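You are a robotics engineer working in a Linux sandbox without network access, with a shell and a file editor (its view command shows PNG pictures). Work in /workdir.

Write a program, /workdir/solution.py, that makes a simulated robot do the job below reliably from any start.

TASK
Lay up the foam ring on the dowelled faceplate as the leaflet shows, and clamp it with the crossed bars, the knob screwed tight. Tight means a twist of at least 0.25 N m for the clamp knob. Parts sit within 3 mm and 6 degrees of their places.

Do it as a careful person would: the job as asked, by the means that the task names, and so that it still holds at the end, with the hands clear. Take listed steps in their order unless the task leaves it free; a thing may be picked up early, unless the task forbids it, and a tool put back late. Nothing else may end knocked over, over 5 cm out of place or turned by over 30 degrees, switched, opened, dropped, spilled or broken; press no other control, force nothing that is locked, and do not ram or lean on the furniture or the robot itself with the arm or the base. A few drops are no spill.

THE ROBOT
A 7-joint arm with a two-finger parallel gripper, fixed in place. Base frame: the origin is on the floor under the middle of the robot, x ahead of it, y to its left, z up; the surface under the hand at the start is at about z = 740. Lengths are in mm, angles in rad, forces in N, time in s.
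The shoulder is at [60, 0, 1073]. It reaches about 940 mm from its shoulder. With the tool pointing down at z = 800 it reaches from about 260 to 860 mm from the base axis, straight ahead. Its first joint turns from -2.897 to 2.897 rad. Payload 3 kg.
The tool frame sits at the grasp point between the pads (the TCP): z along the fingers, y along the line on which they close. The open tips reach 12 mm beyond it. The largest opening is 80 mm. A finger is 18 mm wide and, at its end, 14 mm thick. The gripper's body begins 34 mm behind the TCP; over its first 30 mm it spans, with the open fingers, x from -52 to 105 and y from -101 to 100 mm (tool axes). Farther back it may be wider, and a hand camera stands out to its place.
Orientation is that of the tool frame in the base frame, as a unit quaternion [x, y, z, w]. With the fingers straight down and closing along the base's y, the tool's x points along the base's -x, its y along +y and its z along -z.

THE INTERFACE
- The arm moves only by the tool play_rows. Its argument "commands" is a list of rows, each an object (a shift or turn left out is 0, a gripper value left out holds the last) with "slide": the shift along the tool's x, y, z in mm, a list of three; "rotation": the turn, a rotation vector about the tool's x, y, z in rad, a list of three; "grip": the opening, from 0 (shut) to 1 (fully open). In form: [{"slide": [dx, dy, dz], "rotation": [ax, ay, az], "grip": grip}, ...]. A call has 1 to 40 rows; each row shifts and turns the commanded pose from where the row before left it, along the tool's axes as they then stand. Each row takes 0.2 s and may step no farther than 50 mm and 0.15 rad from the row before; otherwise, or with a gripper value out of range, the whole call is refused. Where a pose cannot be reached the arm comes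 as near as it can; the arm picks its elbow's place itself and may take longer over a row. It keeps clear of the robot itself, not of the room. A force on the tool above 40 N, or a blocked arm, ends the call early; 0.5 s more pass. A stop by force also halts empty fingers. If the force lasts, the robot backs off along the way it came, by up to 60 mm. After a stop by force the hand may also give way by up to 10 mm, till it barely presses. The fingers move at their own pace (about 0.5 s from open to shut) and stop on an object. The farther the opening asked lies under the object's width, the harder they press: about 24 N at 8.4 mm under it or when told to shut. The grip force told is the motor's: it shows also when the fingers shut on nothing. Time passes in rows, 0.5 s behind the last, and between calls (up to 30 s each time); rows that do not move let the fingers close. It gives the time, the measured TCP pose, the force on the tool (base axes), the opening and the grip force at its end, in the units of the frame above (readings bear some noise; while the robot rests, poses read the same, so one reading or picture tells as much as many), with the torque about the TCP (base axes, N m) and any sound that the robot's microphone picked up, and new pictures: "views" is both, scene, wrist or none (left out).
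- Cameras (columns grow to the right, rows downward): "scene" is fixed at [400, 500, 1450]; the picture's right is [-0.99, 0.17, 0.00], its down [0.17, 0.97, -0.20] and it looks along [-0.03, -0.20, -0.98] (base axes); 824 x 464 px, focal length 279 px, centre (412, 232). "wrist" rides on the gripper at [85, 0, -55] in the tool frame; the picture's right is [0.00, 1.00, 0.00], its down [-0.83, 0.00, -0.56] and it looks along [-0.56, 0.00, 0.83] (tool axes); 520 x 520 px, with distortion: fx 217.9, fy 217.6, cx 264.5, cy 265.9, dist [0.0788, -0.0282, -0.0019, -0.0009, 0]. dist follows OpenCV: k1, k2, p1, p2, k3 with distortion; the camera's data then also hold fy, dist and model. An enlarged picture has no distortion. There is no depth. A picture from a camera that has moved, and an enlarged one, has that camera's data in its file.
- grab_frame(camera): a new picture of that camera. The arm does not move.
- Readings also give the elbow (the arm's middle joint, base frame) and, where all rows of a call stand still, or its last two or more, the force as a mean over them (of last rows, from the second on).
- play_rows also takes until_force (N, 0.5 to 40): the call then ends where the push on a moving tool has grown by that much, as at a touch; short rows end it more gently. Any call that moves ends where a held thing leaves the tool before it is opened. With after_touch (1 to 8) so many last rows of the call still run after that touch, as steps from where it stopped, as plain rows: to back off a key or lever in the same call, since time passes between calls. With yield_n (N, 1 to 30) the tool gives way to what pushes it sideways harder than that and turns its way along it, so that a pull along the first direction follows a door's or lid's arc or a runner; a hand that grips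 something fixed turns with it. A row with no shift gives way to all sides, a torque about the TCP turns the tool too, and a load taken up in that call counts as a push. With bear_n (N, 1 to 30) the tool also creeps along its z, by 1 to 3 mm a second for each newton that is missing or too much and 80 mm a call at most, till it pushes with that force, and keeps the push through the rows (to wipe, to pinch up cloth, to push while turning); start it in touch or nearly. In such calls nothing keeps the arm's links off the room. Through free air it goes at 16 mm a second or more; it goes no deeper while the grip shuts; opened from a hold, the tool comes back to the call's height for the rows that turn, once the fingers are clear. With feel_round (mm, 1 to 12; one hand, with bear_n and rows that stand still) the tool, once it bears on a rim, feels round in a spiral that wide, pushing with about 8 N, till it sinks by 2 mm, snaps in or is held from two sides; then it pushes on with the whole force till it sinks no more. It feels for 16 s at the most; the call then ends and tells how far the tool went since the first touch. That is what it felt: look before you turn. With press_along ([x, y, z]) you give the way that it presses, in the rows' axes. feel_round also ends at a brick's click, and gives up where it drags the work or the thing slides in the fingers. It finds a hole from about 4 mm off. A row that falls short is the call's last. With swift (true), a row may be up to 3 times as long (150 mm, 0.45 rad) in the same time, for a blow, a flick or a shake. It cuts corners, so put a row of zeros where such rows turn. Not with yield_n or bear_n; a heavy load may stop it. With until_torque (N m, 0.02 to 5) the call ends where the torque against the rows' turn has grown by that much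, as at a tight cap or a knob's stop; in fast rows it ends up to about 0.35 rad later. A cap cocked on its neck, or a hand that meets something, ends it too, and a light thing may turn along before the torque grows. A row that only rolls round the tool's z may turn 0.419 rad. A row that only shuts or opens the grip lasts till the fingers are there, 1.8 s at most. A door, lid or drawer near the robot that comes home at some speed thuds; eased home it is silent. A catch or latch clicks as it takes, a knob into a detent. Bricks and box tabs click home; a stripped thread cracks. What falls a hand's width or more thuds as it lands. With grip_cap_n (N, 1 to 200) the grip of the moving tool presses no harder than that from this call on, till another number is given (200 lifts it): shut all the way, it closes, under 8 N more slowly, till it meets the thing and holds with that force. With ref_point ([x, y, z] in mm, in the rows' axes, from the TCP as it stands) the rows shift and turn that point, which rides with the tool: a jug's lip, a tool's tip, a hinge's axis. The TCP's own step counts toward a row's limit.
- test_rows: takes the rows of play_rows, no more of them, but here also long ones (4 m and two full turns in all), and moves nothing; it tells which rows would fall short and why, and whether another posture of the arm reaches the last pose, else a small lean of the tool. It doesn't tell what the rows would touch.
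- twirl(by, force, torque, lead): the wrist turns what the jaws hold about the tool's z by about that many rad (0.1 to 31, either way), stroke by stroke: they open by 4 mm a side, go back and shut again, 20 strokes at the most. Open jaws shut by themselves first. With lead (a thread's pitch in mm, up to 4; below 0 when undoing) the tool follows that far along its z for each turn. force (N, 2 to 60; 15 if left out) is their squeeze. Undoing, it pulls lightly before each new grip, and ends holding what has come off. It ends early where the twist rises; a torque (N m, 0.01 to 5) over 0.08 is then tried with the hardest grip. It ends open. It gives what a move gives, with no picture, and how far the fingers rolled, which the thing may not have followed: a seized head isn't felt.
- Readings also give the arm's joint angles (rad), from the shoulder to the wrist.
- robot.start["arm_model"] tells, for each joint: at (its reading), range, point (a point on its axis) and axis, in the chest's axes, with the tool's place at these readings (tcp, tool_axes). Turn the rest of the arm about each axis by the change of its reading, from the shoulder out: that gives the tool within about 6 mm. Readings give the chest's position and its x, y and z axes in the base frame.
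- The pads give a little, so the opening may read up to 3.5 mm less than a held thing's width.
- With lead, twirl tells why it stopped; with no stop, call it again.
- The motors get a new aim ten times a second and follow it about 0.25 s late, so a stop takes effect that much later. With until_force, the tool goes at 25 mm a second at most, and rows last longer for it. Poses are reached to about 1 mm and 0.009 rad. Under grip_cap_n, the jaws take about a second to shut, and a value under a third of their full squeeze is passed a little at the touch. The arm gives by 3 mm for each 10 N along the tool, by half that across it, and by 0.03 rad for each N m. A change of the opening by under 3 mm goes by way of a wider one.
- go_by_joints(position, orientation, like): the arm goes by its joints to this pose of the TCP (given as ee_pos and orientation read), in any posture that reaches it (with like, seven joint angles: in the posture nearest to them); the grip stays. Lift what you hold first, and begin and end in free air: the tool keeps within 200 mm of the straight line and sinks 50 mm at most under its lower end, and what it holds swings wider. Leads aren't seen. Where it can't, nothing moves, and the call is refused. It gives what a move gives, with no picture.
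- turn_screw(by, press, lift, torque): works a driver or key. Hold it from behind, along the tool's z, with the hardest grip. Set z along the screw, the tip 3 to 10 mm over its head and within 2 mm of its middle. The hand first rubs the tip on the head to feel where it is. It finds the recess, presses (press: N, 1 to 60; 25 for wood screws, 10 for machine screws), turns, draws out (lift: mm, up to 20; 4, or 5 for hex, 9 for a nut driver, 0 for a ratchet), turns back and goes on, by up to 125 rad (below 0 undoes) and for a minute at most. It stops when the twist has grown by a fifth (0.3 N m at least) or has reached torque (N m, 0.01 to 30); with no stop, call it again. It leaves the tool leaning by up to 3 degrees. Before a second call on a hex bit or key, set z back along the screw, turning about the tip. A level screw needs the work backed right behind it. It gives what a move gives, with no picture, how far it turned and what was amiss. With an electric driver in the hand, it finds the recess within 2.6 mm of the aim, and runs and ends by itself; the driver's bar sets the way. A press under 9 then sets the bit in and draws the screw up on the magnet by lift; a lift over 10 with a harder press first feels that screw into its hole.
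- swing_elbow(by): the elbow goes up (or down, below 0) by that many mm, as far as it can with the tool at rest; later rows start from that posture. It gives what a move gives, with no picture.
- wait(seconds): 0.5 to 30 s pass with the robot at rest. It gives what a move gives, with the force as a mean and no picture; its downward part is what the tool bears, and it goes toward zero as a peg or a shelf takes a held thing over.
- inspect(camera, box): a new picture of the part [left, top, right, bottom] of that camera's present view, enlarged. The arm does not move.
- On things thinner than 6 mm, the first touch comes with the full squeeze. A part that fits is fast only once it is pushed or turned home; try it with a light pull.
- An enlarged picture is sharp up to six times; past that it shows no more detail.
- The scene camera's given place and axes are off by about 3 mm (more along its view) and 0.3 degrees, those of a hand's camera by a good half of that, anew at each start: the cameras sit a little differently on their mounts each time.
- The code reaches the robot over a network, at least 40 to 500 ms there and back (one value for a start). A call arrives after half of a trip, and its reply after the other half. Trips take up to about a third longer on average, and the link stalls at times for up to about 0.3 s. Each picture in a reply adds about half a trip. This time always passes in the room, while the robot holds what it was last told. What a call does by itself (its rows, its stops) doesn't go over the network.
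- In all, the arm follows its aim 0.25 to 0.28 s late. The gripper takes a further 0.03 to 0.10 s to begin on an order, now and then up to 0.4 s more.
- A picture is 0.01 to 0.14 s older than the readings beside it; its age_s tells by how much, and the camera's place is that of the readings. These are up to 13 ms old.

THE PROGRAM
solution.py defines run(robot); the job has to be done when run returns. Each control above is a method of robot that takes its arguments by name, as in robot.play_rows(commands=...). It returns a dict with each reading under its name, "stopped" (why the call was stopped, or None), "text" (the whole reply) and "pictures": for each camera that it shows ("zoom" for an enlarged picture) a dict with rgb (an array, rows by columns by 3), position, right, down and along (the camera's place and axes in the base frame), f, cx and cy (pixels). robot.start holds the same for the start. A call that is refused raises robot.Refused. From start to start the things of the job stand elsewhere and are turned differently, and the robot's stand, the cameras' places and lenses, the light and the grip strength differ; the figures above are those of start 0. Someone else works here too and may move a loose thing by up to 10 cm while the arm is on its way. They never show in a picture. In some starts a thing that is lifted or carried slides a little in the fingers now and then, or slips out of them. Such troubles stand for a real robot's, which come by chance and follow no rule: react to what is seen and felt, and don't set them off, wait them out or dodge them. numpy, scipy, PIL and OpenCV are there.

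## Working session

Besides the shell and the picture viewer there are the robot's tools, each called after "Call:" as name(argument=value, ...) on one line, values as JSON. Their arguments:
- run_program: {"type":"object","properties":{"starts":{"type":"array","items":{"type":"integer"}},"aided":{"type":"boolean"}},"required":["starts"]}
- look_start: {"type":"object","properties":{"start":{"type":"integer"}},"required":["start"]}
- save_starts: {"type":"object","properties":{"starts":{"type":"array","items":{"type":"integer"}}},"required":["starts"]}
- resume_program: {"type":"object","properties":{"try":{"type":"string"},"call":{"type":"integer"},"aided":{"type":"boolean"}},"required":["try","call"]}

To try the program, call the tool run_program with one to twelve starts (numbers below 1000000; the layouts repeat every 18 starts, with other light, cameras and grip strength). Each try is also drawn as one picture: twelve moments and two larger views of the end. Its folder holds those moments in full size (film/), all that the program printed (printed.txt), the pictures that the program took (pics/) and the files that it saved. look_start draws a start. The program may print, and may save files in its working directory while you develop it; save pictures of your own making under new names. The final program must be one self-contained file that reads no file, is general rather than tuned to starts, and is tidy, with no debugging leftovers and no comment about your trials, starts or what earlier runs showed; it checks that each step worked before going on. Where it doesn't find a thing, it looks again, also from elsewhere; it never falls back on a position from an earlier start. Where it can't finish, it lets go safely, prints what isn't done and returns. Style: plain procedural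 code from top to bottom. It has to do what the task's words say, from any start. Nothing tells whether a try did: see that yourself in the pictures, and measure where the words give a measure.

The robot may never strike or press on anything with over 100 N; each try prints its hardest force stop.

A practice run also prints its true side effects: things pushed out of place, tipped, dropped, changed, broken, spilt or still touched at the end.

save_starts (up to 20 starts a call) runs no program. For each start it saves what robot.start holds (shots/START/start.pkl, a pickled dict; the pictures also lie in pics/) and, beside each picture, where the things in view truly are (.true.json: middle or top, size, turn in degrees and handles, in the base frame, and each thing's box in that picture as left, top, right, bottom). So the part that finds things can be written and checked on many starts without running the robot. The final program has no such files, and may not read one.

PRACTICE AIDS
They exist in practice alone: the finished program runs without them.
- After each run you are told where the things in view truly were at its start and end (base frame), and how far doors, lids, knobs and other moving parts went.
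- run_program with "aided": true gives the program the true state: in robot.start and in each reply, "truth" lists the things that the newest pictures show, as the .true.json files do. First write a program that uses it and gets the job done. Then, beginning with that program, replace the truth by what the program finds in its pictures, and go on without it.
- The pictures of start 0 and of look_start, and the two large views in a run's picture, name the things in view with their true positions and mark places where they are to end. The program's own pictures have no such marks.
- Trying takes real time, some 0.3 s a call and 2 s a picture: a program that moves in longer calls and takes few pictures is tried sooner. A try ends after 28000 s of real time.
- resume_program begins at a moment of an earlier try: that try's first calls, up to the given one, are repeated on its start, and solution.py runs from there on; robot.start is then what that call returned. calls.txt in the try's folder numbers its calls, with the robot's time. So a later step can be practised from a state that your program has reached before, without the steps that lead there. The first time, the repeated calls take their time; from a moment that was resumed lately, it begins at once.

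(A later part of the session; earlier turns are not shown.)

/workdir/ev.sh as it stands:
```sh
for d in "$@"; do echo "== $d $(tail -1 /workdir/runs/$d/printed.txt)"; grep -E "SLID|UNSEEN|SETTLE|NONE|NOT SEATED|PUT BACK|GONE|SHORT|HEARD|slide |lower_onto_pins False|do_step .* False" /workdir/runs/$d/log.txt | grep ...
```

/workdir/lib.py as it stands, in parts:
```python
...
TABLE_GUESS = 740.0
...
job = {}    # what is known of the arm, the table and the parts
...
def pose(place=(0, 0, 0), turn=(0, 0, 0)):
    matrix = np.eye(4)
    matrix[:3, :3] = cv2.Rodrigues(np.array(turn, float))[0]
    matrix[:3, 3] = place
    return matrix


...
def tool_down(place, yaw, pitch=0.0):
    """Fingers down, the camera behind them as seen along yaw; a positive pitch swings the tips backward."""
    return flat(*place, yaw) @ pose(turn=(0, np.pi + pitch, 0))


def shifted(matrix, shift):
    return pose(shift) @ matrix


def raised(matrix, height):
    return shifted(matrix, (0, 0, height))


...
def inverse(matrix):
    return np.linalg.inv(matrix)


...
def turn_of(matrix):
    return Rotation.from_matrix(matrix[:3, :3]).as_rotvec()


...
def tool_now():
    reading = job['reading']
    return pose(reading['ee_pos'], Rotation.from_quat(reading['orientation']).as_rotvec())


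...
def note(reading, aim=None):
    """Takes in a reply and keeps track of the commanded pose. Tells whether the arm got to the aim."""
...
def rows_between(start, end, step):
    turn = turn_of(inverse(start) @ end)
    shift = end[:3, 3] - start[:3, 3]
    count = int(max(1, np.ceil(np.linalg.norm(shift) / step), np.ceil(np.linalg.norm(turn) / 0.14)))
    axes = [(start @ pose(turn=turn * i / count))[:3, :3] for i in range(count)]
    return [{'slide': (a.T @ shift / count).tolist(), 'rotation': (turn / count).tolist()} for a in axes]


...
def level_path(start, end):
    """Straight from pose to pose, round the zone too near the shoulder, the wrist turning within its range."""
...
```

```bash
cd /workdir; N=24 bash ev.sh 021_start1 021_start2 021_start3 021_start5 021_start6 021_start7
```

```text
== 021_start1 cpu 31 views 65 placed 17
 305  518.3 fit_held SLID blue shift [-1.27  0.37  1.64] turn [-0.07 -0.42 -0.07] met 0.92
 312  527.0 follow SHORT z 890.9 err [-0.23 -0.13  2.84] rot [-0.39  5.94  5.53] F [-0.6, -0.3, -0.8] | stopped in row 7: the force on the tool changed by as much as was 
 313  528.5 follow SHORT z 889.6 err [ 0.   -0.2  33.65] rot [-0. -0. -0.] F [-0.5, 0.7, -1.4] | stopped in row 4: the force on the tool changed by as much as was asked; 
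 314  530.0 follow SHORT z 887.6 err [ 0.1   0.5  31.65] rot [-2.62  1.07  0.01] F [0.2, 0.8, 0.1] | stopped in row 4: the force on the tool changed by as much as was ask
 315  531.3 follow SHORT z 887.1 err [ 0.    0.1  31.15] rot [0. 0. 0.] F [0.3, -0.5, -0.4] | stopped in row 3: the force on the tool changed by as much as was asked; the
 315  531.3 lower_onto_pins False entry 893.0 z 887.1 err [-0.55 -0.23 31.65] rot [-3.    7.01  5.53] F [0.3, -0.5, -0.4]
 318  534.0 fit_held SLID blue shift [-0.34 -0.3  -0.22] turn [-0.68  5.72 -0.38] met 0.86
 326  547.8 follow SHORT z 872.3 err [-0.33 -0.61 16.2 ] rot [ 2.25 -4.79  3.16] F [0.3, -0.4, -1.3] | stopped in row 11: the force on the tool changed by as much as was 
 339  574.8 fit_held SLID washer shift [-2.49  0.63  1.34] turn [-0.28 -0.53  0.03] met 0.91
 345  582.5 follow SHORT z 897.6 err [-0.21 -0.    4.47] rot [-5.28 -2.81 -2.92] F [0.0, -0.3, -0.3] | stopped in row 6: the force on the tool changed by as much as was a
 346  584.0 follow SHORT z 897.6 err [ 0.1   0.1  25.39] rot [-0.  0. -0.] F [0.6, 0.1, 0.9] | stopped in row 3: the force on the tool changed by as much as was asked; th
 346  584.0 lower_onto_pins False entry 899.2 z 897.6 err [-0.45 -0.14 25.89] rot [-5.28 -2.81 -2.92] F [0.6, 0.1, 0.9]
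 357  596.2 follow SHORT z 896.6 err [0.54 0.78 3.1 ] rot [ 0.9   2.74 -2.8 ] F [0.2, 0.3, -0.7] | stopped in row 7: the force on the tool changed by as much as was asked
 374  626.3 follow SHORT z 899.4 err [-0.34  1.    3.37] rot [ 5.46 -0.24  4.16] F [-0.4, -0.5, -0.6] | stopped in row 12: the force on the tool changed by as much as was
== 021_start2 cpu 54 views 94 placed 17
   3    6.0 follow SHORT z 977.2 err [-3.41 -2.02 -1.62] rot [ 2.81 -2.64  1.14] F [-0.8, 0.4, -0.3] | chest axes: [[1.0, 0.0, 0.0], [0.0, 1.0, 0.0], [0.0, 0.0, 1.0]]
   6   12.4 follow SHORT z 928.0 err [3.02 2.87 1.68] rot [ 1.44  1.38 -4.1 ] F [0.2, 0.1, 0.0] | chest axes: [[1.0, 0.0, 0.0], [0.0, 1.0, 0.0], [0.0, 0.0, 1.0]]
  21   47.2 follow SHORT z 1090.5 err [-1.9   2.87 -0.67] rot [-1.07  2.48  3.44] F [-0.5, -0.3, -0.5] | chest axes: [[1.0, 0.0, 0.0], [0.0, 1.0, 0.0], [0.0, 0.0, 1.0]]
  24   58.5 follow SHORT z 1090.6 err [ 2.26 -3.85 -0.57] rot [-3.55 -1.25  0.26] F [-0.5, -0.3, 0.3] | chest axes: [[1.0, 0.0, 0.0], [0.0, 1.0, 0.0], [0.0, 0.0, 1.0]]
  44  100.3 follow SHORT z 873.1 err [-1.78  3.08  0.69] rot [0.05 0.38 3.11] F [-0.1, 0.3, -0.4] | chest axes: [[1.0, 0.0, 0.0], [0.0, 1.0, 0.0], [0.0, 0.0, 1.0]]
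 112  209.5 follow SHORT z 933.5 err [ 0.65 -0.48 -1.17] rot [3.41 2.89 2.09] F [0.1, 0.7, 0.5] | stopped in row 4: the held thing left the tool; the commanded pose is no
 112  209.5 put_back PUT BACK
 114  215.3 follow SHORT z 998.6 err [-1.74  2.22 -2.57] rot [-3.95 -2.65 -0.92] F [1.1, -0.5, -0.1] | chest axes: [[1.0, 0.0, 0.0], [0.0, 1.0, 0.0], [0.0, 0.0, 1.0]]
 117  221.3 follow SHORT z 1002.8 err [ 2.76 -1.57  1.63] rot [0.53 3.28 2.93] F [0.2, -1.2, -0.1] | chest axes: [[1.0, 0.0, 0.0], [0.0, 1.0, 0.0], [0.0, 0.0, 1.0]]
 138  256.4 follow SHORT z 855.2 err [-1.07 -0.58  3.49] rot [0.25 4.95 2.85] F [-2.8, -1.0, -1.5] | stopped in row 8: the force on the tool changed by as much as was ask
 143  261.2 seen_on_seat UNSEEN
 146  267.3 seen_on_seat UNSEEN
 146  267.3 is_seated NOT SEATED
 148  275.8 follow SHORT z 801.7 err [0.98 1.03 4.45] rot [ 2.99 -5.   -3.45] F [0.6, 0.5, 0.8] | stopped in row 11: the force on the tool changed by as much as was asked
 152  290.2 follow SHORT z 801.9 err [-0.27 -0.34  4.75] rot [-1.33 -0.56  2.64] F [-1.2, 0.1, 0.3] | stopped in row 10: the force on the tool changed by as much as was a
 156  306.8 follow SHORT z 801.8 err [0.49 2.27 3.95] rot [ 1.96  0.67 -0.53] F [0.0, -0.7, 0.8] | stopped in row 36: the force on the tool changed by as much as was aske
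 159  311.1 settle SETTLE True
 176  337.1 follow SHORT z 870.8 err [ 1.54 -0.45  1.93] rot [-1.72 -0.88  0.26] F [0.4, 0.1, -0.9] | stopped in row 8: the force on the tool changed by as much as was as
 209  389.0 fit_held SLID cream shift [-0.02 -1.8   5.78] turn [-0.39 -0.43  0.51] met 0.99
 220  405.7 seen_on_seat UNSEEN
 223  409.6 seen_on_seat UNSEEN
 223  409.6 is_seated NOT SEATED
 225  415.9 follow SHORT z 824.1 err [-0.06  0.5   4.86] rot [-1.46  4.23 -1.19] F [0.2, 0.6, 1.2] | stopped in row 11: the force on the tool changed by as much as was as
 229  428.3 follow SHORT z 824.4 err [ 0.17 -0.57  4.06] rot [ 0.74 -5.61  1.86] F [-0.3, 0.5, -0.4] | stopped in row 11: the force on the tool changed by as much as was 
== 021_start3 cpu 39 views 76 placed 17
 157  294.9 look_closely GONE cream
 228  420.4 follow SHORT z 936.1 err [ 3.46 -0.51  2.42] rot [-1.33  6.62  6.93] F [0.0, -0.1, -0.6] | chest axes: [[1.0, 0.0, 0.0], [0.0, 1.0, 0.0], [0.0, 0.0, 1.0]]
 231  428.2 follow SHORT z 762.6 err [-0.7 -1.2  2.1] rot [ 0.  0. -0.] F [-0.5, -0.1, 0.9] | stopped in row 10: the force on the tool changed by as much as was asked; th
 234  432.2 put_back PUT BACK
 248  466.0 follow SHORT z 930.8 err [ 2.61 -0.19 -2.88] rot [ 1.14 -3.44 -3.47] F [0.1, -0.7, -0.4] | chest axes: [[1.0, 0.0, 0.0], [0.0, 1.0, 0.0], [0.0, 0.0, 1.0]]
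 251  473.2 follow SHORT z 772.0 err [-2.6  0.5  2.9] rot [-0.26 -1.97 -0.03] F [0.5, 0.5, -0.4] | chest axes: [[1.0, 0.0, 0.0], [0.0, 1.0, 0.0], [0.0, 0.0, 1.0]]
 254  476.9 put_back PUT BACK
 322  599.6 follow SHORT z 780.3 err [ 0.02 -0.15  4.3 ] rot [-1.36  2.94 -2.39] F [-0.1, -0.1, 0.8] | stopped in row 8: the force on the tool changed by as much as was a
 327  612.3 slide pink [-70.71 -70.71   0.  ] lean 0.60
 373  694.2 follow SHORT z 800.0 err [ 3.51  1.25 -0.18] rot [-3.99 -2.02 -0.85] F [0.4, 0.3, -0.5] | chest axes: [[1.0, 0.0, 0.0], [0.0, 1.0, 0.0], [0.0, 0.0, 1.0]]
 387  718.5 follow SHORT z 864.6 err [-1.92  0.51 10.78] rot [1.41 0.71 4.64] F [3.8, -1.0, 0.4] | stopped in row 13: the force on the tool changed by as much as was aske
 388  720.0 follow SHORT z 864.5 err [0.   0.1  9.61] rot [ 0. -0. -0.] F [3.5, -1.2, 0.2] | stopped in row 4: the force on the tool changed by as much as was asked; the 
 388  720.0 lower_onto_pins False entry 891.9 z 864.5 err [-0.16  0.98 10.11] rot [1.41 0.71 4.64] F [3.5, -1.2, 0.2]
 401  738.0 follow SHORT z 864.5 err [-0.58 -0.94  8.51] rot [ 4.06  0.84 -2.11] F [0.5, 1.0, 0.8] | stopped in row 14: the force on the tool changed by as much as was as
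 402  739.5 follow SHORT z 864.4 err [ 0.   -0.1   8.87] rot [ 0.01 -0.01  2.  ] F [-0.4, 0.1, 0.8] | stopped in row 3: the force on the tool changed by as much as was as
 402  739.5 lower_onto_pins False entry 892.5 z 864.4 err [0.35 0.07 9.37] rot [ 4.07  0.83 -0.11] F [-0.4, 0.1, 0.8]
 421  767.6 follow SHORT z 792.4 err [-1.47 -1.47 -3.28] rot [-2.25 -1.72  0.93] F [1.0, -0.6, 0.6] | chest axes: [[1.0, 0.0, 0.0], [0.0, 1.0, 0.0], [0.0, 0.0, 1.0]]
 443  801.0 follow SHORT z 936.3 err [-0.72  2.1   2.76] rot [-2.61  4.14 -2.9 ] F [-0.5, -0.6, -0.9] | chest axes: [[1.0, 0.0, 0.0], [0.0, 1.0, 0.0], [0.0, 0.0, 1.0]]
 456  823.5 follow SHORT z 898.5 err [1.61 0.46 2.86] rot [ 5.6  -4.19  2.94] F [1.6, 2.4, -0.9] | stopped in row 13: the force on the tool changed by as much as was aske
== 021_start5 cpu 81 views 39 placed 0
  43  153.5 follow SHORT z 849.2 err [ 1.67 -2.9  -1.13] rot [ 0.  4. -8.] F [-0.2, 0.3, 0.0] | chest axes: [[1.0, 0.0, 0.0], [0.0, 1.0, 0.0], [0.0, 0.0, 1.0]]
  56  182.3 follow SHORT z 908.6 err [-0.93  1.   56.72] rot [-0.52 -2.39 -2.56] F [0.9, -0.2, -0.7] | stopped in row 21: the held thing left the tool; the commanded pose
  57  185.3 follow SHORT z 895.5 err [-0.2   0.1  43.14] rot [ 0.  0. -0.] F [-1.1, -1.5, 1.4] | stopped in row 10: the force on the tool changed by as much as was asked;
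  58  186.8 follow SHORT z 895.7 err [ 0.    0.   43.34] rot [ 0.  0. -0.] F [-0.1, 0.2, -0.6] | stopped in row 2: the force on the tool changed by as much as was asked; 
  58  186.8 lower_onto_pins False entry 952.4 z 895.7 err [-0.87  0.49 65.84] rot [-0.52 -2.39 -2.56] F [-0.1, 0.2, -0.6]
  60  191.2 put_back PUT BACK
  90  303.9 follow SHORT z 972.4 err [3.4  1.86 2.07] rot [ 2.18  0.91 -3.24] F [-0.5, -0.6, 0.2] | chest axes: [[1.0, 0.0, 0.0], [0.0, 1.0, 0.0], [0.0, 0.0, 1.0]]
  93  314.6 do_step prop False ==========
== 021_start6 cpu 171 views 134 placed 12
  25   64.9 follow SHORT z 973.6 err [0.95 2.78 3.47] rot [ 3.97  0.46 -4.54] F [-0.6, -1.0, -0.4] | chest axes: [[1.0, 0.0, 0.0], [0.0, 1.0, 0.0], [0.0, 0.0, 1.0]]
  30   82.1 follow SHORT z 967.0 err [-2.21 -2.12 -3.13] rot [-4.68 -1.66  6.02] F [-0.5, -0.1, 0.4] | chest axes: [[1.0, 0.0, 0.0], [0.0, 1.0, 0.0], [0.0, 0.0, 1.0]]
  66  178.5 follow SHORT z 804.7 err [-3.3   3.52  0.57] rot [-0.99  3.15  2.95] F [0.5, 0.0, 0.3] | chest axes: [[1.0, 0.0, 0.0], [0.0, 1.0, 0.0], [0.0, 0.0, 1.0]]
  69  187.8 follow SHORT z 801.4 err [ 0.47 -4.19 -2.73] rot [ 6.16 -1.42  2.51] F [0.1, -0.8, 0.5] | chest axes: [[1.0, 0.0, 0.0], [0.0, 1.0, 0.0], [0.0, 0.0, 1.0]]
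  76  198.1 follow SHORT z 932.7 err [ 0.69  4.57 -0.93] rot [-2.75 -0.66 -3.5 ] F [0.4, -0.5, -0.3] | chest axes: [[1.0, 0.0, 0.0], [0.0, 1.0, 0.0], [0.0, 0.0, 1.0]]
  79  205.2 follow SHORT z 761.4 err [ 0.  -2.2  3.7] rot [-2.75 -0.66 -0.  ] F [-1.4, 0.3, 1.0] | stopped in row 12: the force on the tool changed by as much as was aske
  82  208.5 put_back PUT BACK
 108  257.5 seen_on_seat UNSEEN
 116  269.8 look_closely GONE green
 134  302.2 seen_on_seat UNSEEN
 137  308.1 seen_on_seat UNSEEN
 137  308.1 is_seated NOT SEATED
 139  316.3 follow SHORT z 801.6 err [0.17 0.92 4.72] rot [1.33 0.56 3.32] F [-5.9, 3.3, 14.4] | stopped in row 10: the force on the tool changed by as much as was asked;
 142  320.6 settle SETTLE True
 165  367.3 follow SHORT z 780.0 err [ 2.47 -1.64  7.43] rot [-1.59  1.51 -4.16] F [0.2, -0.5, 0.8] | stopped in row 8: the force on the tool changed by as much as was as
 170  377.4 slide green [-41.57  17.22   0.  ] lean 0.40
 178  397.9 follow SHORT z 888.0 err [-2.72 -1.21 -2.3 ] rot [ 1.92 -1.04 -2.61] F [-0.1, -0.5, -1.2] | chest axes: [[1.0, 0.0, 0.0], [0.0, 1.0, 0.0], [0.0, 0.0, 1.0]]
 182  409.7 follow SHORT z 763.3 err [2.2 1.7 4.2] rot [ 3.45 -0.31  4.73] F [-0.6, -0.1, 0.2] | stopped in row 12: the force on the tool changed by as much as was asked;
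 185  413.0 put_back PUT BACK
 188  420.7 follow SHORT z 1000.9 err [-1.35  3.91  0.77] rot [-3.27 -1.68 -5.15] F [0.5, 0.2, 0.6] | chest axes: [[1.0, 0.0, 0.0], [0.0, 1.0, 0.0], [0.0, 0.0, 1.0]]
 210  459.7 seen_on_seat UNSEEN
 213  464.2 seen_on_seat UNSEEN
 213  464.2 is_seated NOT SEATED
 215  469.9 follow SHORT z 802.0 err [-0.5  -0.11  4.92] rot [-2.36 -1.29 -1.01] F [-0.2, -0.2, 1.5] | stopped in row 10: the force on the tool changed by as much as was 
== 021_start7 cpu 110 views 125 placed 13
  47  116.4 follow SHORT z 932.7 err [ 2.87 -4.35 -1.27] rot [-2.09 -1.91 -0.06] F [-0.2, 0.6, -0.3] | chest axes: [[1.0, 0.0, 0.0], [0.0, 1.0, 0.0], [0.0, 0.0, 1.0]]
  49  120.6 follow SHORT z 808.6 err [-5.8  0.5  2.8] rot [-0.09 -2.    0.  ] F [0.4, 0.5, -0.3] | chest axes: [[1.0, 0.0, 0.0], [0.0, 1.0, 0.0], [0.0, 0.0, 1.0]]
  51  125.7 follow SHORT z 770.7 err [ 2.4  2.5 -1.1] rot [-0.09 -2.    0.  ] F [0.7, 0.4, 0.1] | chest axes: [[1.0, 0.0, 0.0], [0.0, 1.0, 0.0], [0.0, 0.0, 1.0]]
  54  129.9 put_back PUT BACK
  56  133.5 follow SHORT z 920.7 err [-1.4  -0.9  -3.27] rot [ 2.26  5.9  -2.  ] F [-0.8, 0.0, 0.4] | chest axes: [[1.0, 0.0, 0.0], [0.0, 1.0, 0.0], [0.0, 0.0, 1.0]]
  59  140.1 follow SHORT z 1004.5 err [1.33 0.9  4.03] rot [ 2.05 -1.8   2.16] F [-0.5, -1.3, 0.4] | chest axes: [[1.0, 0.0, 0.0], [0.0, 1.0, 0.0], [0.0, 0.0, 1.0]]
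  64  153.9 follow SHORT z 800.0 err [ 2.54 -1.79 -4.47] rot [-3.91  2.17 -1.8 ] F [0.3, -0.4, 0.3] | chest axes: [[1.0, 0.0, 0.0], [0.0, 1.0, 0.0], [0.0, 0.0, 1.0]]
  69  162.8 follow SHORT z 763.6 err [-2.44  0.91  3.88] rot [ 3.91 -2.18 -0.48] F [0.9, 0.4, 0.5] | chest axes: [[1.0, 0.0, 0.0], [0.0, 1.0, 0.0], [0.0, 0.0, 1.0]]
  80  186.4 follow SHORT z 936.9 err [-1.64 -1.59  2.93] rot [-3.82  4.18  5.44] F [-0.2, -0.3, -0.6] | chest axes: [[1.0, 0.0, 0.0], [0.0, 1.0, 0.0], [0.0, 0.0, 1.0]]
  82  190.6 follow SHORT z 803.1 err [ 4.2  1.5 -2.6] rot [-0. -0.  0.] F [0.2, 0.2, -0.7] | chest axes: [[1.0, 0.0, 0.0], [0.0, 1.0, 0.0], [0.0, 0.0, 1.0]]
  84  195.6 follow SHORT z 763.6 err [-2.3  1.2  2.5] rot [-0. -0.  0.] F [0.0, 0.2, -0.5] | stopped in row 9: the force on the tool changed by as much as was asked; the 
  87  199.9 put_back PUT BACK
  92  210.3 follow SHORT z 999.4 err [-2.38 -4.13 -1.07] rot [-2.06 -1.36 -1.17] F [0.4, 0.1, -0.1] | chest axes: [[1.0, 0.0, 0.0], [0.0, 1.0, 0.0], [0.0, 0.0, 1.0]]
  97  226.0 follow SHORT z 803.0 err [ 1.61  4.4  -1.47] rot [ 6.08  1.74 -4.72] F [-0.2, 0.1, -0.1] | chest axes: [[1.0, 0.0, 0.0], [0.0, 1.0, 0.0], [0.0, 0.0, 1.0]]
 105  244.0 follow SHORT z 893.3 err [-0.63  0.92  3.6 ] rot [ 0.36 -4.71  7.73] F [1.3, -0.8, 0.1] | chest axes: [[1.0, 0.0, 0.0], [0.0, 1.0, 0.0], [0.0, 0.0, 1.0]]
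 109  255.5 follow SHORT z 769.6 err [ 1.3 -1.9  9.1] rot [-5.57 10.23 -8.01] F [-0.1, -0.8, 0.2] | stopped in row 3: the force on the tool changed by as much as was aske
 112  259.4 put_back PUT BACK
 114  263.0 follow SHORT z 921.2 err [-2.2   2.4  -2.77] rot [ 3.81 -4.18 -0.  ] F [-0.6, 0.6, -0.4] | chest axes: [[1.0, 0.0, 0.0], [0.0, 1.0, 0.0], [0.0, 0.0, 1.0]]
 117  271.9 follow SHORT z 1003.7 err [ 1.63 -3.12  3.23] rot [-0.02 -2.91  2.08] F [0.1, 1.1, 0.1] | chest axes: [[1.0, 0.0, 0.0], [0.0, 1.0, 0.0], [0.0, 0.0, 1.0]]
 122  287.5 follow SHORT z 804.9 err [3.45 1.29 0.43] rot [ 0.05  4.   -0.81] F [0.3, -0.1, -0.6] | chest axes: [[1.0, 0.0, 0.0], [0.0, 1.0, 0.0], [0.0, 0.0, 1.0]]
 127  296.1 follow SHORT z 761.3 err [-3.23  0.2  -2.12] rot [-4.09 -5.94  0.86] F [0.6, -0.3, 0.1] | chest axes: [[1.0, 0.0, 0.0], [0.0, 1.0, 0.0], [0.0, 0.0, 1.0]]
 129  299.5 follow SHORT z 802.8 err [-0.1 -3.6 -0.5] rot [0. 0. 0.] F [0.9, 0.8, -0.3] | chest axes: [[1.0, 0.0, 0.0], [0.0, 1.0, 0.0], [0.0, 0.0, 1.0]]
 134  315.0 follow SHORT z 803.5 err [ 2.96  1.88 -0.97] rot [ 0.34  3.99 -0.4 ] F [0.4, -0.2, -0.6] | chest axes: [[1.0, 0.0, 0.0], [0.0, 1.0, 0.0], [0.0, 0.0, 1.0]]
 138  321.2 follow SHORT z 785.6 err [-4.31 -0.04  0.95] rot [ 0.33  3.99 -2.15] F [0.8, -0.1, 0.1] | chest axes: [[1.0, 0.0, 0.0], [0.0, 1.0, 0.0], [0.0, 0.0, 1.0]]
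```

```bash
cd /workdir; sed -n '/^  4[0-9] /,/^ 11[0-9] /p' runs/021_start7/log.txt | cut -c1-200 | head -90
```

```text
  42  106.0 VIEW 14 look_closely
  42  106.0   fit look_closely green met 0.99 [0.1  0.29 0.  ] [0.  0.  0.1] at [325.12 445.83 765.47]
  43  108.3 steer True z 783.6 err [ 0.43 -0.99 -0.87] rot [-2.09 -1.91 -0.06] F [-0.3, 0.7, 0.8] pt [ 0.43 -0.99 -0.87]
  44  110.7 steer True z 763.9 err [-1.47 -1.29  1.43] rot [-2.09 -1.91 -2.05] F [0.2, 0.8, 0.1] pt [-1.47 -1.29  1.43]
  45  112.5 set_grip 0.0 -> 47.1
  45  112.5 pick green True lean 0.00 turn -1.11 r 530
  47  114.1 WAIT [340.0, 447.2, 931.7] [340.5, 448.1, 932.7] [0.677, 0.148, 0.335, 2.285, -0.075, 0.721, 1.155] [0.677, 0.148, 0.335, 2.281, -0.077, 0.723, 1.155]
  47  116.4 follow SHORT z 932.7 err [ 2.87 -4.35 -1.27] rot [-2.09 -1.91 -0.06] F [-0.2, 0.6, -0.3] | chest axes: [[1.0, 0.0, 0.0], [0.0, 1.0, 0.0], [0.0, 0.0, 1.0]]
  49  118.3 WAIT [329.4, 451.3, 808.6] [329.5, 451.3, 808.6] [0.752, 0.428, 0.255, 2.292, -0.248, 0.449, 1.299] [0.752, 0.428, 0.255, 2.292, -0.248, 0.449, 1.299]
  49  120.6 follow SHORT z 808.6 err [-5.8  0.5  2.8] rot [-0.09 -2.    0.  ] F [0.4, 0.5, -0.3] | chest axes: [[1.0, 0.0, 0.0], [0.0, 1.0, 0.0], [0.0, 0.0, 1.0]]
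  51  123.4 WAIT [337.8, 453.4, 771.0] [337.7, 453.3, 770.7] [0.778, 0.534, 0.209, 2.246, -0.288, 0.387, 1.316] [0.778, 0.534, 0.209, 2.246, -0.288, 0.387, 1.316]
  51  125.7 follow SHORT z 770.7 err [ 2.4  2.5 -1.1] rot [-0.09 -2.    0.  ] F [0.7, 0.4, 0.1] | chest axes: [[1.0, 0.0, 0.0], [0.0, 1.0, 0.0], [0.0, 0.0, 1.0]]
  51  125.7 steer False z 770.7 err [ 2.4  2.5 -1.1] rot [-0.09 -2.    0.  ] F [0.7, 0.4, 0.1] pt [ 2.4  2.5 -1.1]
  52  127.3 set_grip 54.5 -> 55.0
  54  129.9 put_back PUT BACK
  56  131.2 WAIT [336.2, 452.1, 921.0] [336.3, 452.4, 920.7] [0.677, 0.176, 0.344, 2.283, -0.087, 0.695, 1.173] [0.677, 0.178, 0.344, 2.281, -0.087, 0.696, 1.171]
  56  133.5 follow SHORT z 920.7 err [-1.4  -0.9  -3.27] rot [ 2.26  5.9  -2.  ] F [-0.8, 0.0, 0.4] | chest axes: [[1.0, 0.0, 0.0], [0.0, 1.0, 0.0], [0.0, 0.0, 1.0]]
  57  133.5 VIEW 15 look_over
  59  137.7 WAIT [335.2, 438.4, 1004.5] [335.2, 438.4, 1004.5] [0.592, 0.101, 0.429, 2.098, -0.044, 1.15, 0.03] [0.592, 0.099, 0.429, 2.098, -0.044, 1.15, 0.03]
  59  140.1 follow SHORT z 1004.5 err [1.33 0.9  4.03] rot [ 2.05 -1.8   2.16] F [-0.5, -1.3, 0.4] | chest axes: [[1.0, 0.0, 0.0], [0.0, 1.0, 0.0], [0.0, 0.0, 1.0]]
  60  140.1 VIEW 16 look_over
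  60  140.1 update_parts missing [] n 16
  62  144.6 VIEW 17 look_over
  62  144.6 update_parts missing [] n 16
  64  151.6 WAIT [341.5, 452.5, 800.0] [341.6, 452.6, 800.0] [0.728, 0.464, 0.258, 2.258, -0.265, 0.45, 1.292] [0.728, 0.464, 0.258, 2.258, -0.265, 0.45, 1.292]
  64  153.9 follow SHORT z 800.0 err [ 2.54 -1.79 -4.47] rot [-3.91  2.17 -1.8 ] F [0.3, -0.4, 0.3] | chest axes: [[1.0, 0.0, 0.0], [0.0, 1.0, 0.0], [0.0, 0.0, 1.0]]
  64  153.9 pick green False lean 0.00 turn -1.11 r 533
  66  155.5 VIEW 18 look_closely
  66  155.5   fit look_closely green met 0.99 [0.03 0.23 0.  ] [ 0.    0.   -0.08] at [327.18 448.06 765.47]
  67  158.1 steer True z 786.2 err [-1.54  0.2   1.73] rot [ 5.9  -2.27 -0.48] F [0.3, -0.8, -0.5] pt [-1.54  0.2   1.73]
  69  160.5 WAIT [338.2, 454.2, 763.6] [338.1, 454.1, 763.6] [0.771, 0.555, 0.211, 2.239, -0.309, 0.368, 1.332] [0.771, 0.555, 0.211, 2.239, -0.309, 0.368, 1.332]
  69  162.8 follow SHORT z 763.6 err [-2.44  0.91  3.88] rot [ 3.91 -2.18 -0.48] F [0.9, 0.4, 0.5] | chest axes: [[1.0, 0.0, 0.0], [0.0, 1.0, 0.0], [0.0, 0.0, 1.0]]
  69  162.8 steer False z 763.6 err [-0.74 -0.3   1.13] rot [ 3.91 -2.18 -0.48] F [0.9, 0.4, 0.5] pt [-0.74 -0.3   1.13]
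  73  169.0 VIEW 19 look_over
  73  169.0 update_parts missing [] n 16
  73  169.0 pick green False lean 0.00 turn -1.11 r 533
  75  176.0 VIEW 20 look_closely
  75  176.0   fit look_closely green met 1.00 [0.05 0.33 0.  ] [ 0.    0.   -0.12] at [327.22 448.02 765.47]
  76  178.4 steer True z 782.5 err [-1.38  1.04 -1.97] rot [-3.82  4.18  5.44] F [0.4, 0.6, -0.4] pt [-1.38  1.04 -1.97]
  77  180.7 steer True z 763.7 err [ 0.22 -0.76  1.23] rot [-3.82  4.18  5.44] F [-0.2, 0.5, 0.0] pt [ 0.22 -0.76  1.23]
  78  182.4 set_grip 0.0 -> 47.1
  78  182.4 pick green True lean 0.00 turn -1.11 r 533
  80  184.1 WAIT [336.5, 452.2, 937.0] [336.6, 452.6, 936.9] [0.654, 0.147, 0.368, 2.271, -0.077, 0.738, 1.161] [0.654, 0.148, 0.368, 2.271, -0.079, 0.74, 1.161]
  80  186.4 follow SHORT z 936.9 err [-1.64 -1.59  2.93] rot [-3.82  4.18  5.44] F [-0.2, -0.3, -0.6] | chest axes: [[1.0, 0.0, 0.0], [0.0, 1.0, 0.0], [0.0, 0.0, 1.0]]
  82  188.2 WAIT [343.2, 455.0, 803.0] [343.2, 455.1, 803.1] [0.721, 0.464, 0.267, 2.25, -0.267, 0.461, 1.286] [0.721, 0.464, 0.267, 2.248, -0.267, 0.461, 1.286]
  82  190.6 follow SHORT z 803.1 err [ 4.2  1.5 -2.6] rot [-0. -0.  0.] F [0.2, 0.2, -0.7] | chest axes: [[1.0, 0.0, 0.0], [0.0, 1.0, 0.0], [0.0, 0.0, 1.0]]
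  83  193.0 steer True z 771.3 err [-1.   1.9 -0.4] rot [-0.08 -2.    0.  ] F [0.3, 0.1, -0.9] pt [-1.   1.9 -0.4]
  84  195.6 follow SHORT z 763.6 err [-2.3  1.2  2.5] rot [-0. -0.  0.] F [0.0, 0.2, -0.5] | stopped in row 9: the force on the tool changed by as much as was asked; the commanded pose now lies on the
  84  195.6 steer False z 763.6 err [-1.3 -0.7  2.9] rot [-0. -0.  0.] F [0.0, 0.2, -0.5] pt [-1.3 -0.7  2.9]
  85  197.2 set_grip 54.5 -> 54.4
  87  199.9 put_back PUT BACK
  90  204.4 VIEW 21 look_over
  92  208.0 WAIT [327.7, 437.8, 999.4] [327.7, 437.8, 999.4] [0.625, 0.094, 0.405, 2.117, -0.042, 1.138, 0.035] [0.625, 0.096, 0.405, 2.117, -0.042, 1.138, 0.035]
  92  210.3 follow SHORT z 999.4 err [-2.38 -4.13 -1.07] rot [-2.06 -1.36 -1.17] F [0.4, 0.1, -0.1] | chest axes: [[1.0, 0.0, 0.0], [0.0, 1.0, 0.0], [0.0, 0.0, 1.0]]
  93  210.3 VIEW 22 look_over
  93  210.3 update_parts missing [] n 16
  95  214.8 VIEW 23 look_over
  95  214.8 update_parts missing [] n 16
  97  223.7 WAIT [339.1, 458.4, 803.0] [339.2, 458.4, 803.0] [0.616, 0.483, 0.37, 2.246, -0.375, 0.464, -1.766] [0.616, 0.483, 0.37, 2.246, -0.375, 0.464, -1.766]
  97  226.0 follow SHORT z 803.0 err [ 1.61  4.4  -1.47] rot [ 6.08  1.74 -4.72] F [-0.2, 0.1, -0.1] | chest axes: [[1.0, 0.0, 0.0], [0.0, 1.0, 0.0], [0.0, 0.0, 1.0]]
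  97  226.0 pick green False lean 0.00 turn 2.03 r 532
  99  227.6 VIEW 24 look_closely
  99  227.6   fit look_closely green met 0.97 [0.06 0.05 0.  ] [0.   0.   0.15] at [325.91 447.66 765.47]
 100  230.0 steer True z 785.8 err [ 0.37 -1.89  1.33] rot [-2.08 -1.92 -1.32] F [1.0, -1.0, -0.9] pt [ 0.37 -1.89  1.33]
 101  232.4 steer True z 762.6 err [-0.73  1.61  0.13] rot [-2.08 -1.92 -1.32] F [-0.5, 0.8, -0.6] pt [-0.73  1.61  0.13]
 102  234.2 set_grip 0.0 -> 46.9
 102  234.2 pick green True lean 0.00 turn 2.04 r 532
 105  241.7 WAIT [472.3, 192.0, 893.3] [472.3, 192.0, 893.3] [0.169, 0.045, 0.265, 2.55, -0.023, 0.546, -0.199] [0.169, 0.045, 0.265, 2.55, -0.023, 0.546, -0.199]
 105  244.0 follow SHORT z 893.3 err [-0.63  0.92  3.6 ] rot [ 0.36 -4.71  7.73] F [1.3, -0.8, 0.1] | chest axes: [[1.0, 0.0, 0.0], [0.0, 1.0, 0.0], [0.0, 0.0, 1.0]]
 108  253.9 steer True z 769.9 err [-0.1 -1.5 -0.8] rot [ -1.57  10.06 -12.  ] F [0.3, 0.3, 0.9] pt [-0.1 -1.5 -0.8]
 109  255.5 follow SHORT z 769.6 err [ 1.3 -1.9  9.1] rot [-5.57 10.23 -8.01] F [-0.1, -0.8, 0.2] | stopped in row 3: the force on the tool changed by as much as was asked; the commanded pose now lies
 109  255.5 steer False z 769.6 err [-0.  -1.7  9.9] rot [-5.57 10.23 -8.01] F [-0.1, -0.8, 0.2] pt [-0.  -1.7  9.9]
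 110  256.7 set_grip 54.5 -> 54.7
```

```bash
cd /workdir; head -c 1500 runs/021_start7/calls.txt; echo ...; sed -n 46,56p runs/021_start7/calls.txt | cut -c1-300; ls runs/021_start7 | head -20
```

```text
1 0.2 s grab_frame
2 4.2 s play_rows
3 4.6 s inspect
4 9.0 s play_rows
5 9.3 s inspect
6 13.4 s play_rows
7 13.7 s inspect
8 17.5 s play_rows
9 17.8 s inspect
10 21.5 s play_rows
11 21.8 s inspect
12 24.9 s play_rows
13 25.2 s inspect
14 29.0 s play_rows
15 29.3 s inspect
16 36.7 s play_rows
17 37.0 s inspect
18 44.8 s play_rows
19 45.1 s inspect
20 54.2 s play_rows
21 54.5 s inspect
22 65.3 s play_rows
23 65.6 s inspect
24 67.7 s play_rows
25 70.0 s play_rows
26 71.2 s play_rows
27 73.0 s play_rows
28 76.3 s play_rows
29 76.7 s inspect
30 78.9 s play_rows
31 80.4 s play_rows
32 81.5 s play_rows
33 84.0 s play_rows
34 92.8 s play_rows
35 95.2 s play_rows
36 96.5 s play_rows
37 97.7 s play_rows
38 99.2 s play_rows
39 99.6 s inspect
40 101.0 s play_rows
41 106.0 s play_rows
42 106.4 s inspect
43 108.3 s play_rows
44 110.7 s play_rows
45 112.5 s play_rows
46 114.1 s play_rows
47 116.4 s wait
48 118.3 s play_rows
49 120.6 s wait
50 123.4 s play_rows
51 125.7 s wait
52 127.3 s play_rows
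53 128.5 s play_rows
54 129.9 s play_rows
55 131.2 s play_rows
56 133.5 s wait
57 133.8 s inspect
58 137.7 s play_rows
59 140.1 s wait
60 140.5 s inspect
61 144.6 s play_rows
62 145.0 s inspect
63 151.6 s play_rows
64 153.9 s wait
65 155.5 s play_rows
66 155.8 s inspect
67 158.1 s play_rows
68 160.5 s play_rows
69 162.8 s wait
70 163.9 s play_rows
71 165.3 s play_rows
72 169.0 s play_rows
73 169.4 s inspect
74 176.0 s play_rows
75 176.3 s inspect
76 178.4 s play_rows
77 180.7 s play_rows
78 182.4 s...
46 114.1 s play_rows
47 116.4 s wait
48 118.3 s play_rows
49 120.6 s wait
50 123.4 s play_rows
51 125.7 s wait
52 127.3 s play_rows
53 128.5 s play_rows
54 129.9 s play_rows
55 131.2 s play_rows
56 133.5 s wait
calls.txt
film
film.png
log.txt
pics
printed.txt
solution.py
states.pkl
views.pkl
```

```bash
cd /workdir; cat lib.py > solution.py; cat >> solution.py <<'EOF'

def run(robot):
    np.set_printoptions(precision=1, suppress=True, linewidth=200)
    job.update(robot=robot, table=TABLE_GUESS, mount=np.eye(4), leaflet=None, parts=[], placed=[], carried=None)
    note(robot.start)
    aim = [tool_now()]
    out = []
    def mv(path, step=45, tag='', **k):
        rows = []
        for end in path:
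            for row in rows_between(aim[0], end, step):
                aim[0] = aim[0] @ pose(row['slide'], row['rotation']); rows.append(row)
        for i in range(0, len(rows), 40):
            job['reading'] = r = robot.play_rows(commands=rows[i:i+40], **k)
        t = tool_now()
        out.append('%-10s %s rot %s q %s %s' % (tag, t[:3,3]-aim[0][:3,3], 1000*turn_of(t @ inverse(aim[0])), r['joint angles'], r['stopped'] or ''))
    base = tool_down((420, 260, 960), 0.5)
    mv(level_path(aim[0], base) + [base]*3, tag='go')
    mv([base]*5, tag='still')
    mv([base]*5, tag='still')
    for d in [(0,0,100),(0,0,0),(0,0,100),(0,0,0),(100,0,0),(0,0,0),(0,100,0),(0,0,0)]:
        mv([shifted(base,d)], tag=str(d))
        mv([shifted(base,d)]*3, tag=' still')
    for ax in range(3):
        for v in (1,2,3,4,3,2,1,0):
            d=np.zeros(3); d[ax]=v
            mv([shifted(base,d)], tag='ax%d %d'%(ax,v))
    for z in range(-3,-40,-4):
        mv([raised(base,z)], 2, tag='z %d'%z, until_force=6)
    open('log.txt','w').write('\n'.join(out))
EOF
```

```text
(no output)
```

Call:
run_program(starts=[7], aided=true)

```text
start 7: the program ran to its end; ended at 68 s after 53 calls; force stops 0; side effects: none; picture: runs/022_start7/film.png
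truly, at the start (base frame, mm): green foam segment middle [326.0, 443.0, 752.0], turned 3.0 degrees; green foam segment middle [592.0, 545.0, 752.0], turned -16.0 degrees; green foam segment middle [363.0, -106.0, 752.0], turned 174.0 degrees; green foam segment middle [536.0, 78.0, 752.0], turned 173.0 degrees; cream foam segment middle [343.0, 530.0, 752.0], turned -1.0 degrees; cream foam segment middle [533.0, 694.0, 752.0], turned -10.0 degrees; cream foam segment middle [329.0, 77.0, 752.0], turned 180.0 degrees; cream foam segment middle [553.0, -12.0, 752.0], turned -177.0 degrees; pink foam segment middle [335.0, 643.0, 752.0], turned -30.0 degrees; pink foam segment middle [519.0, 440.0, 752.0], turned -7.0 degrees; pink foam segment middle [310.0, -9.0, 752.0], turned 2.0 degrees; pink foam segment middle [560.0, -134.0, 752.0], turned -160.0 degrees; centre prop middle [578.0, 233.0, 777.0], turned 5.0 degrees; plain clamp bar middle [360.0, 793.0, 750.0], turned -174.0 degrees; blue clamp bar middle [400.0, -248.0, 750.0], turned -10.0 degrees; thick washer middle [575.0, 299.0, 745.0], turned 86.0 degrees
truly, at the end (base frame, mm): green foam segment middle [326.0, 443.0, 752.0], turned 3.0 degrees; green foam segment middle [592.0, 545.0, 752.0], turned -16.0 degrees; green foam segment middle [363.0, -106.0, 752.0], turned 174.0 degrees; green foam segment middle [536.0, 78.0, 752.0], turned 173.0 degrees; cream foam segment middle [343.0, 530.0, 752.0], turned -1.0 degrees; cream foam segment middle [533.0, 694.0, 752.0], turned -10.0 degrees; cream foam segment middle [329.0, 77.0, 752.0], turned 180.0 degrees; cream foam segment middle [553.0, -12.0, 752.0], turned -177.0 degrees; pink foam segment middle [335.0, 643.0, 752.0], turned -30.0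 degrees; pink foam segment middle [519.0, 440.0, 752.0], turned -7.0 degrees; pink foam segment middle [310.0, -9.0, 752.0], turned 2.0 degrees; pink foam segment middle [560.0, -134.0, 752.0], turned -160.0 degrees; centre prop middle [578.0, 233.0, 777.0], turned 5.0 degrees; plain clamp bar middle [360.0, 793.0, 750.0], turned -174.0 degrees; blue clamp bar middle [400.0, -248.0, 750.0], turned -10.0 degrees; thick washer middle [575.0, 299.0, 745.0], turned 86.0 degrees
```

```bash
cd /workdir; cat runs/022_start7/log.txt
```

```text
go         [1.1 0.6 1.8] rot [-0.   0.   1.1] q [0.326, -0.145, 0.3, 2.541, 0.063, 0.74, 0.079] 
still      [1.2 0.5 1.8] rot [-0.   0.   1.1] q [0.326, -0.145, 0.3, 2.541, 0.063, 0.74, 0.077] 
still      [1.2 0.5 1.8] rot [-0.   0.   1.1] q [0.326, -0.145, 0.3, 2.541, 0.063, 0.74, 0.077] 
(0, 0, 100) [0.5 1.1 1.3] rot [ 0.5 -1.9  1.1] q [0.335, -0.309, 0.278, 2.417, 0.098, 1.021, 0.049] 
 still     [0.7 1.1 0.9] rot [-0.   0.   1.1] q [0.335, -0.307, 0.278, 2.417, 0.098, 1.023, 0.049] 
(0, 0, 0)  [-1.3 -0.8  0.8] rot [-0.   0.   1.1] q [0.326, -0.15, 0.304, 2.552, 0.066, 0.737, 0.077] 
 still     [-1.3 -0.9  0.9] rot [-0.   0.   1.1] q [0.326, -0.152, 0.302, 2.552, 0.066, 0.737, 0.077] 
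(0, 0, 100) [-1.5 -0.2  1.4] rot [ 0.5 -1.9  1.1] q [0.335, -0.316, 0.278, 2.424, 0.099, 1.023, 0.047] 
 still     [-1.5 -0.4  1.4] rot [-0.   0.   1.1] q [0.335, -0.316, 0.278, 2.424, 0.099, 1.025, 0.047] 
(0, 0, 0)  [ 0.7 -0.1  0.7] rot [-0.5  1.9  1.1] q [0.323, -0.145, 0.304, 2.545, 0.065, 0.738, 0.077] 
 still     [ 0.7 -0.2  0.7] rot [-0.   0.   1.1] q [0.323, -0.145, 0.304, 2.545, 0.065, 0.737, 0.077] 
(100, 0, 0) [ 3.  -0.8 -1.6] rot [-1.   3.9  1.1] q [0.262, 0.103, 0.251, 2.257, -0.035, 0.787, 0.035] 
 still     [ 2.5 -1.  -1.8] rot [-0.   0.   1.1] q [0.262, 0.101, 0.251, 2.262, -0.035, 0.782, 0.037] 
(0, 0, 0)  [ 1.1 -0.2 -1.9] rot [ 1.  -3.9  1.1] q [0.319, -0.14, 0.307, 2.55, 0.061, 0.724, 0.079] 
 still     [ 1.8 -0.4 -2.1] rot [-0.   0.   1.1] q [0.319, -0.138, 0.307, 2.546, 0.063, 0.728, 0.077] 
(0, 100, 0) [-0.5  0.8 -1.9] rot [-2.4  1.4  1.1] q [0.387, 0.047, 0.4, 2.334, -0.028, 0.768, 0.307] 
 still     [-0.3  0.4 -1.9] rot [-0.   0.   1.1] q [0.387, 0.045, 0.4, 2.334, -0.026, 0.766, 0.305] 
(0, 0, 0)  [ 0.9 -0.5 -0.8] rot [3.9 1.  1.1] q [0.316, -0.143, 0.311, 2.548, 0.07, 0.73, 0.072] 
 still     [ 0.9 -0.1 -1.1] rot [-0.   0.   1.1] q [0.314, -0.141, 0.312, 2.546, 0.065, 0.731, 0.077] 
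ax0 1      [ 0.8 -0.4 -0.8] rot [-0.   0.   1.1] q [0.314, -0.14, 0.312, 2.545, 0.065, 0.731, 0.075] 
ax0 2      [ 1.1 -0.1 -1.1] rot [-0.   0.   1.1] q [0.312, -0.136, 0.312, 2.539, 0.063, 0.733, 0.075] 
ax0 3      [ 0.1 -0.1 -0.9] rot [-0.   0.   1.1] q [0.312, -0.136, 0.312, 2.539, 0.063, 0.733, 0.075] 
ax0 4      [0.5 0.4 0. ] rot [-0.   0.   1.1] q [0.312, -0.134, 0.311, 2.534, 0.061, 0.737, 0.075] 
ax0 3      [0.7 0.  0.5] rot [-0.   0.   1.1] q [0.312, -0.138, 0.311, 2.538, 0.063, 0.737, 0.073] 
ax0 2      [0.6 0.7 0.6] rot [-0.   0.   1.1] q [0.314, -0.14, 0.312, 2.539, 0.063, 0.737, 0.077] 
ax0 1      [0.3 0.2 0.6] rot [-0.   0.   1.1] q [0.314, -0.143, 0.312, 2.543, 0.066, 0.737, 0.075] 
ax0 0      [0.6 0.1 1.6] rot [-0.   0.   1.1] q [0.316, -0.148, 0.312, 2.545, 0.068, 0.738, 0.075] 
ax1 1      [ 1.1 -0.1  0.4] rot [-0.   0.   1.1] q [0.316, -0.143, 0.314, 2.543, 0.065, 0.737, 0.077] 
ax1 2      [0.5 0.  0.5] rot [-0.   0.   1.1] q [0.316, -0.141, 0.316, 2.541, 0.065, 0.737, 0.08] 
ax1 3      [0.2 0.6 0.5] rot [-0.   0.   1.1] q [0.318, -0.14, 0.318, 2.539, 0.065, 0.737, 0.084] 
ax1 4      [ 0.3 -0.5  0.6] rot [-0.   0.   1.1] q [0.318, -0.14, 0.318, 2.539, 0.065, 0.737, 0.084] 
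ax1 3      [-0.1 -0.4  0.8] rot [-0.   0.   1.1] q [0.318, -0.143, 0.316, 2.543, 0.066, 0.737, 0.082] 
ax1 2      [ 0.2 -0.7  0.9] rot [-0.   0.   1.1] q [0.316, -0.145, 0.314, 2.545, 0.066, 0.737, 0.079] 
ax1 1      [ 0.7 -1.3  0.8] rot [-0.   0.   1.1] q [0.316, -0.145, 0.312, 2.546, 0.066, 0.737, 0.075] 
ax1 0      [ 0.1 -0.9 -0.4] rot [-0.   0.   1.1] q [0.314, -0.147, 0.312, 2.55, 0.066, 0.733, 0.073] 
ax2 1      [ 0.2 -1.  -0.2] rot [-0.   0.   1.1] q [0.316, -0.148, 0.312, 2.548, 0.068, 0.737, 0.073] 
ax2 2      [ 0.1 -0.9 -0.3] rot [-0.   0.   1.1] q [0.316, -0.15, 0.312, 2.548, 0.068, 0.738, 0.073] 
ax2 3      [-0.4 -0.7  0.2] rot [-0.   0.   1.1] q [0.316, -0.154, 0.312, 2.546, 0.07, 0.744, 0.073] 
ax2 4      [0.2 0.2 0.5] rot [-0.   0.   1.1] q [0.316, -0.154, 0.312, 2.543, 0.07, 0.747, 0.073] 
ax2 3      [0.3 0.4 0.3] rot [-0.   0.   1.1] q [0.316, -0.152, 0.312, 2.545, 0.068, 0.744, 0.075] 
ax2 2      [0.5 1.1 0.2] rot [-0.   0.   1.1] q [0.316, -0.147, 0.314, 2.541, 0.066, 0.74, 0.077] 
ax2 1      [0.3 0.7 0.7] rot [-0.   0.   1.1] q [0.316, -0.147, 0.314, 2.545, 0.068, 0.738, 0.077] 
ax2 0      [0.3 0.6 0.4] rot [-0.   0.   1.1] q [0.316, -0.145, 0.314, 2.545, 0.066, 0.737, 0.077] 
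z -3       [0.  0.3 1. ] rot [-0.   0.   1.1] q [0.316, -0.141, 0.314, 2.548, 0.065, 0.728, 0.079] 
z -7       [0.2 0.4 0. ] rot [-0.   0.   1.1] q [0.314, -0.129, 0.316, 2.552, 0.061, 0.714, 0.08] 
z -11      [-0.4  0.6  0.3] rot [-0.   0.   1.1] q [0.314, -0.122, 0.316, 2.555, 0.058, 0.703, 0.084] 
z -15      [0.7 0.1 0.4] rot [-0.   0.   1.1] q [0.312, -0.11, 0.316, 2.557, 0.054, 0.691, 0.086] 
z -19      [-0.1  0.9  0.4] rot [-0.   0.   1.1] q [0.312, -0.103, 0.318, 2.56, 0.051, 0.681, 0.089] 
z -23      [-0.6  0.2  0.5] rot [-0.   0.  -0.8] q [0.312, -0.096, 0.318, 2.566, 0.049, 0.668, 0.091] 
z -27      [0.6 0.9 0.5] rot [-0.   0.   1.1] q [0.311, -0.082, 0.319, 2.564, 0.042, 0.656, 0.094] 
z -31      [0.4 0.7 1. ] rot [-0.   0.   1.1] q [0.311, -0.075, 0.319, 2.567, 0.038, 0.648, 0.098] 
z -35      [0.2 0.6 0. ] rot [-0.   0.   1.1] q [0.309, -0.063, 0.319, 2.569, 0.033, 0.632, 0.101] 
z -39      [ 0.6  0.8 -0.7] rot [-0.   0.   1.1] q [0.309, -0.051, 0.319, 2.571, 0.028, 0.618, 0.106] 
```

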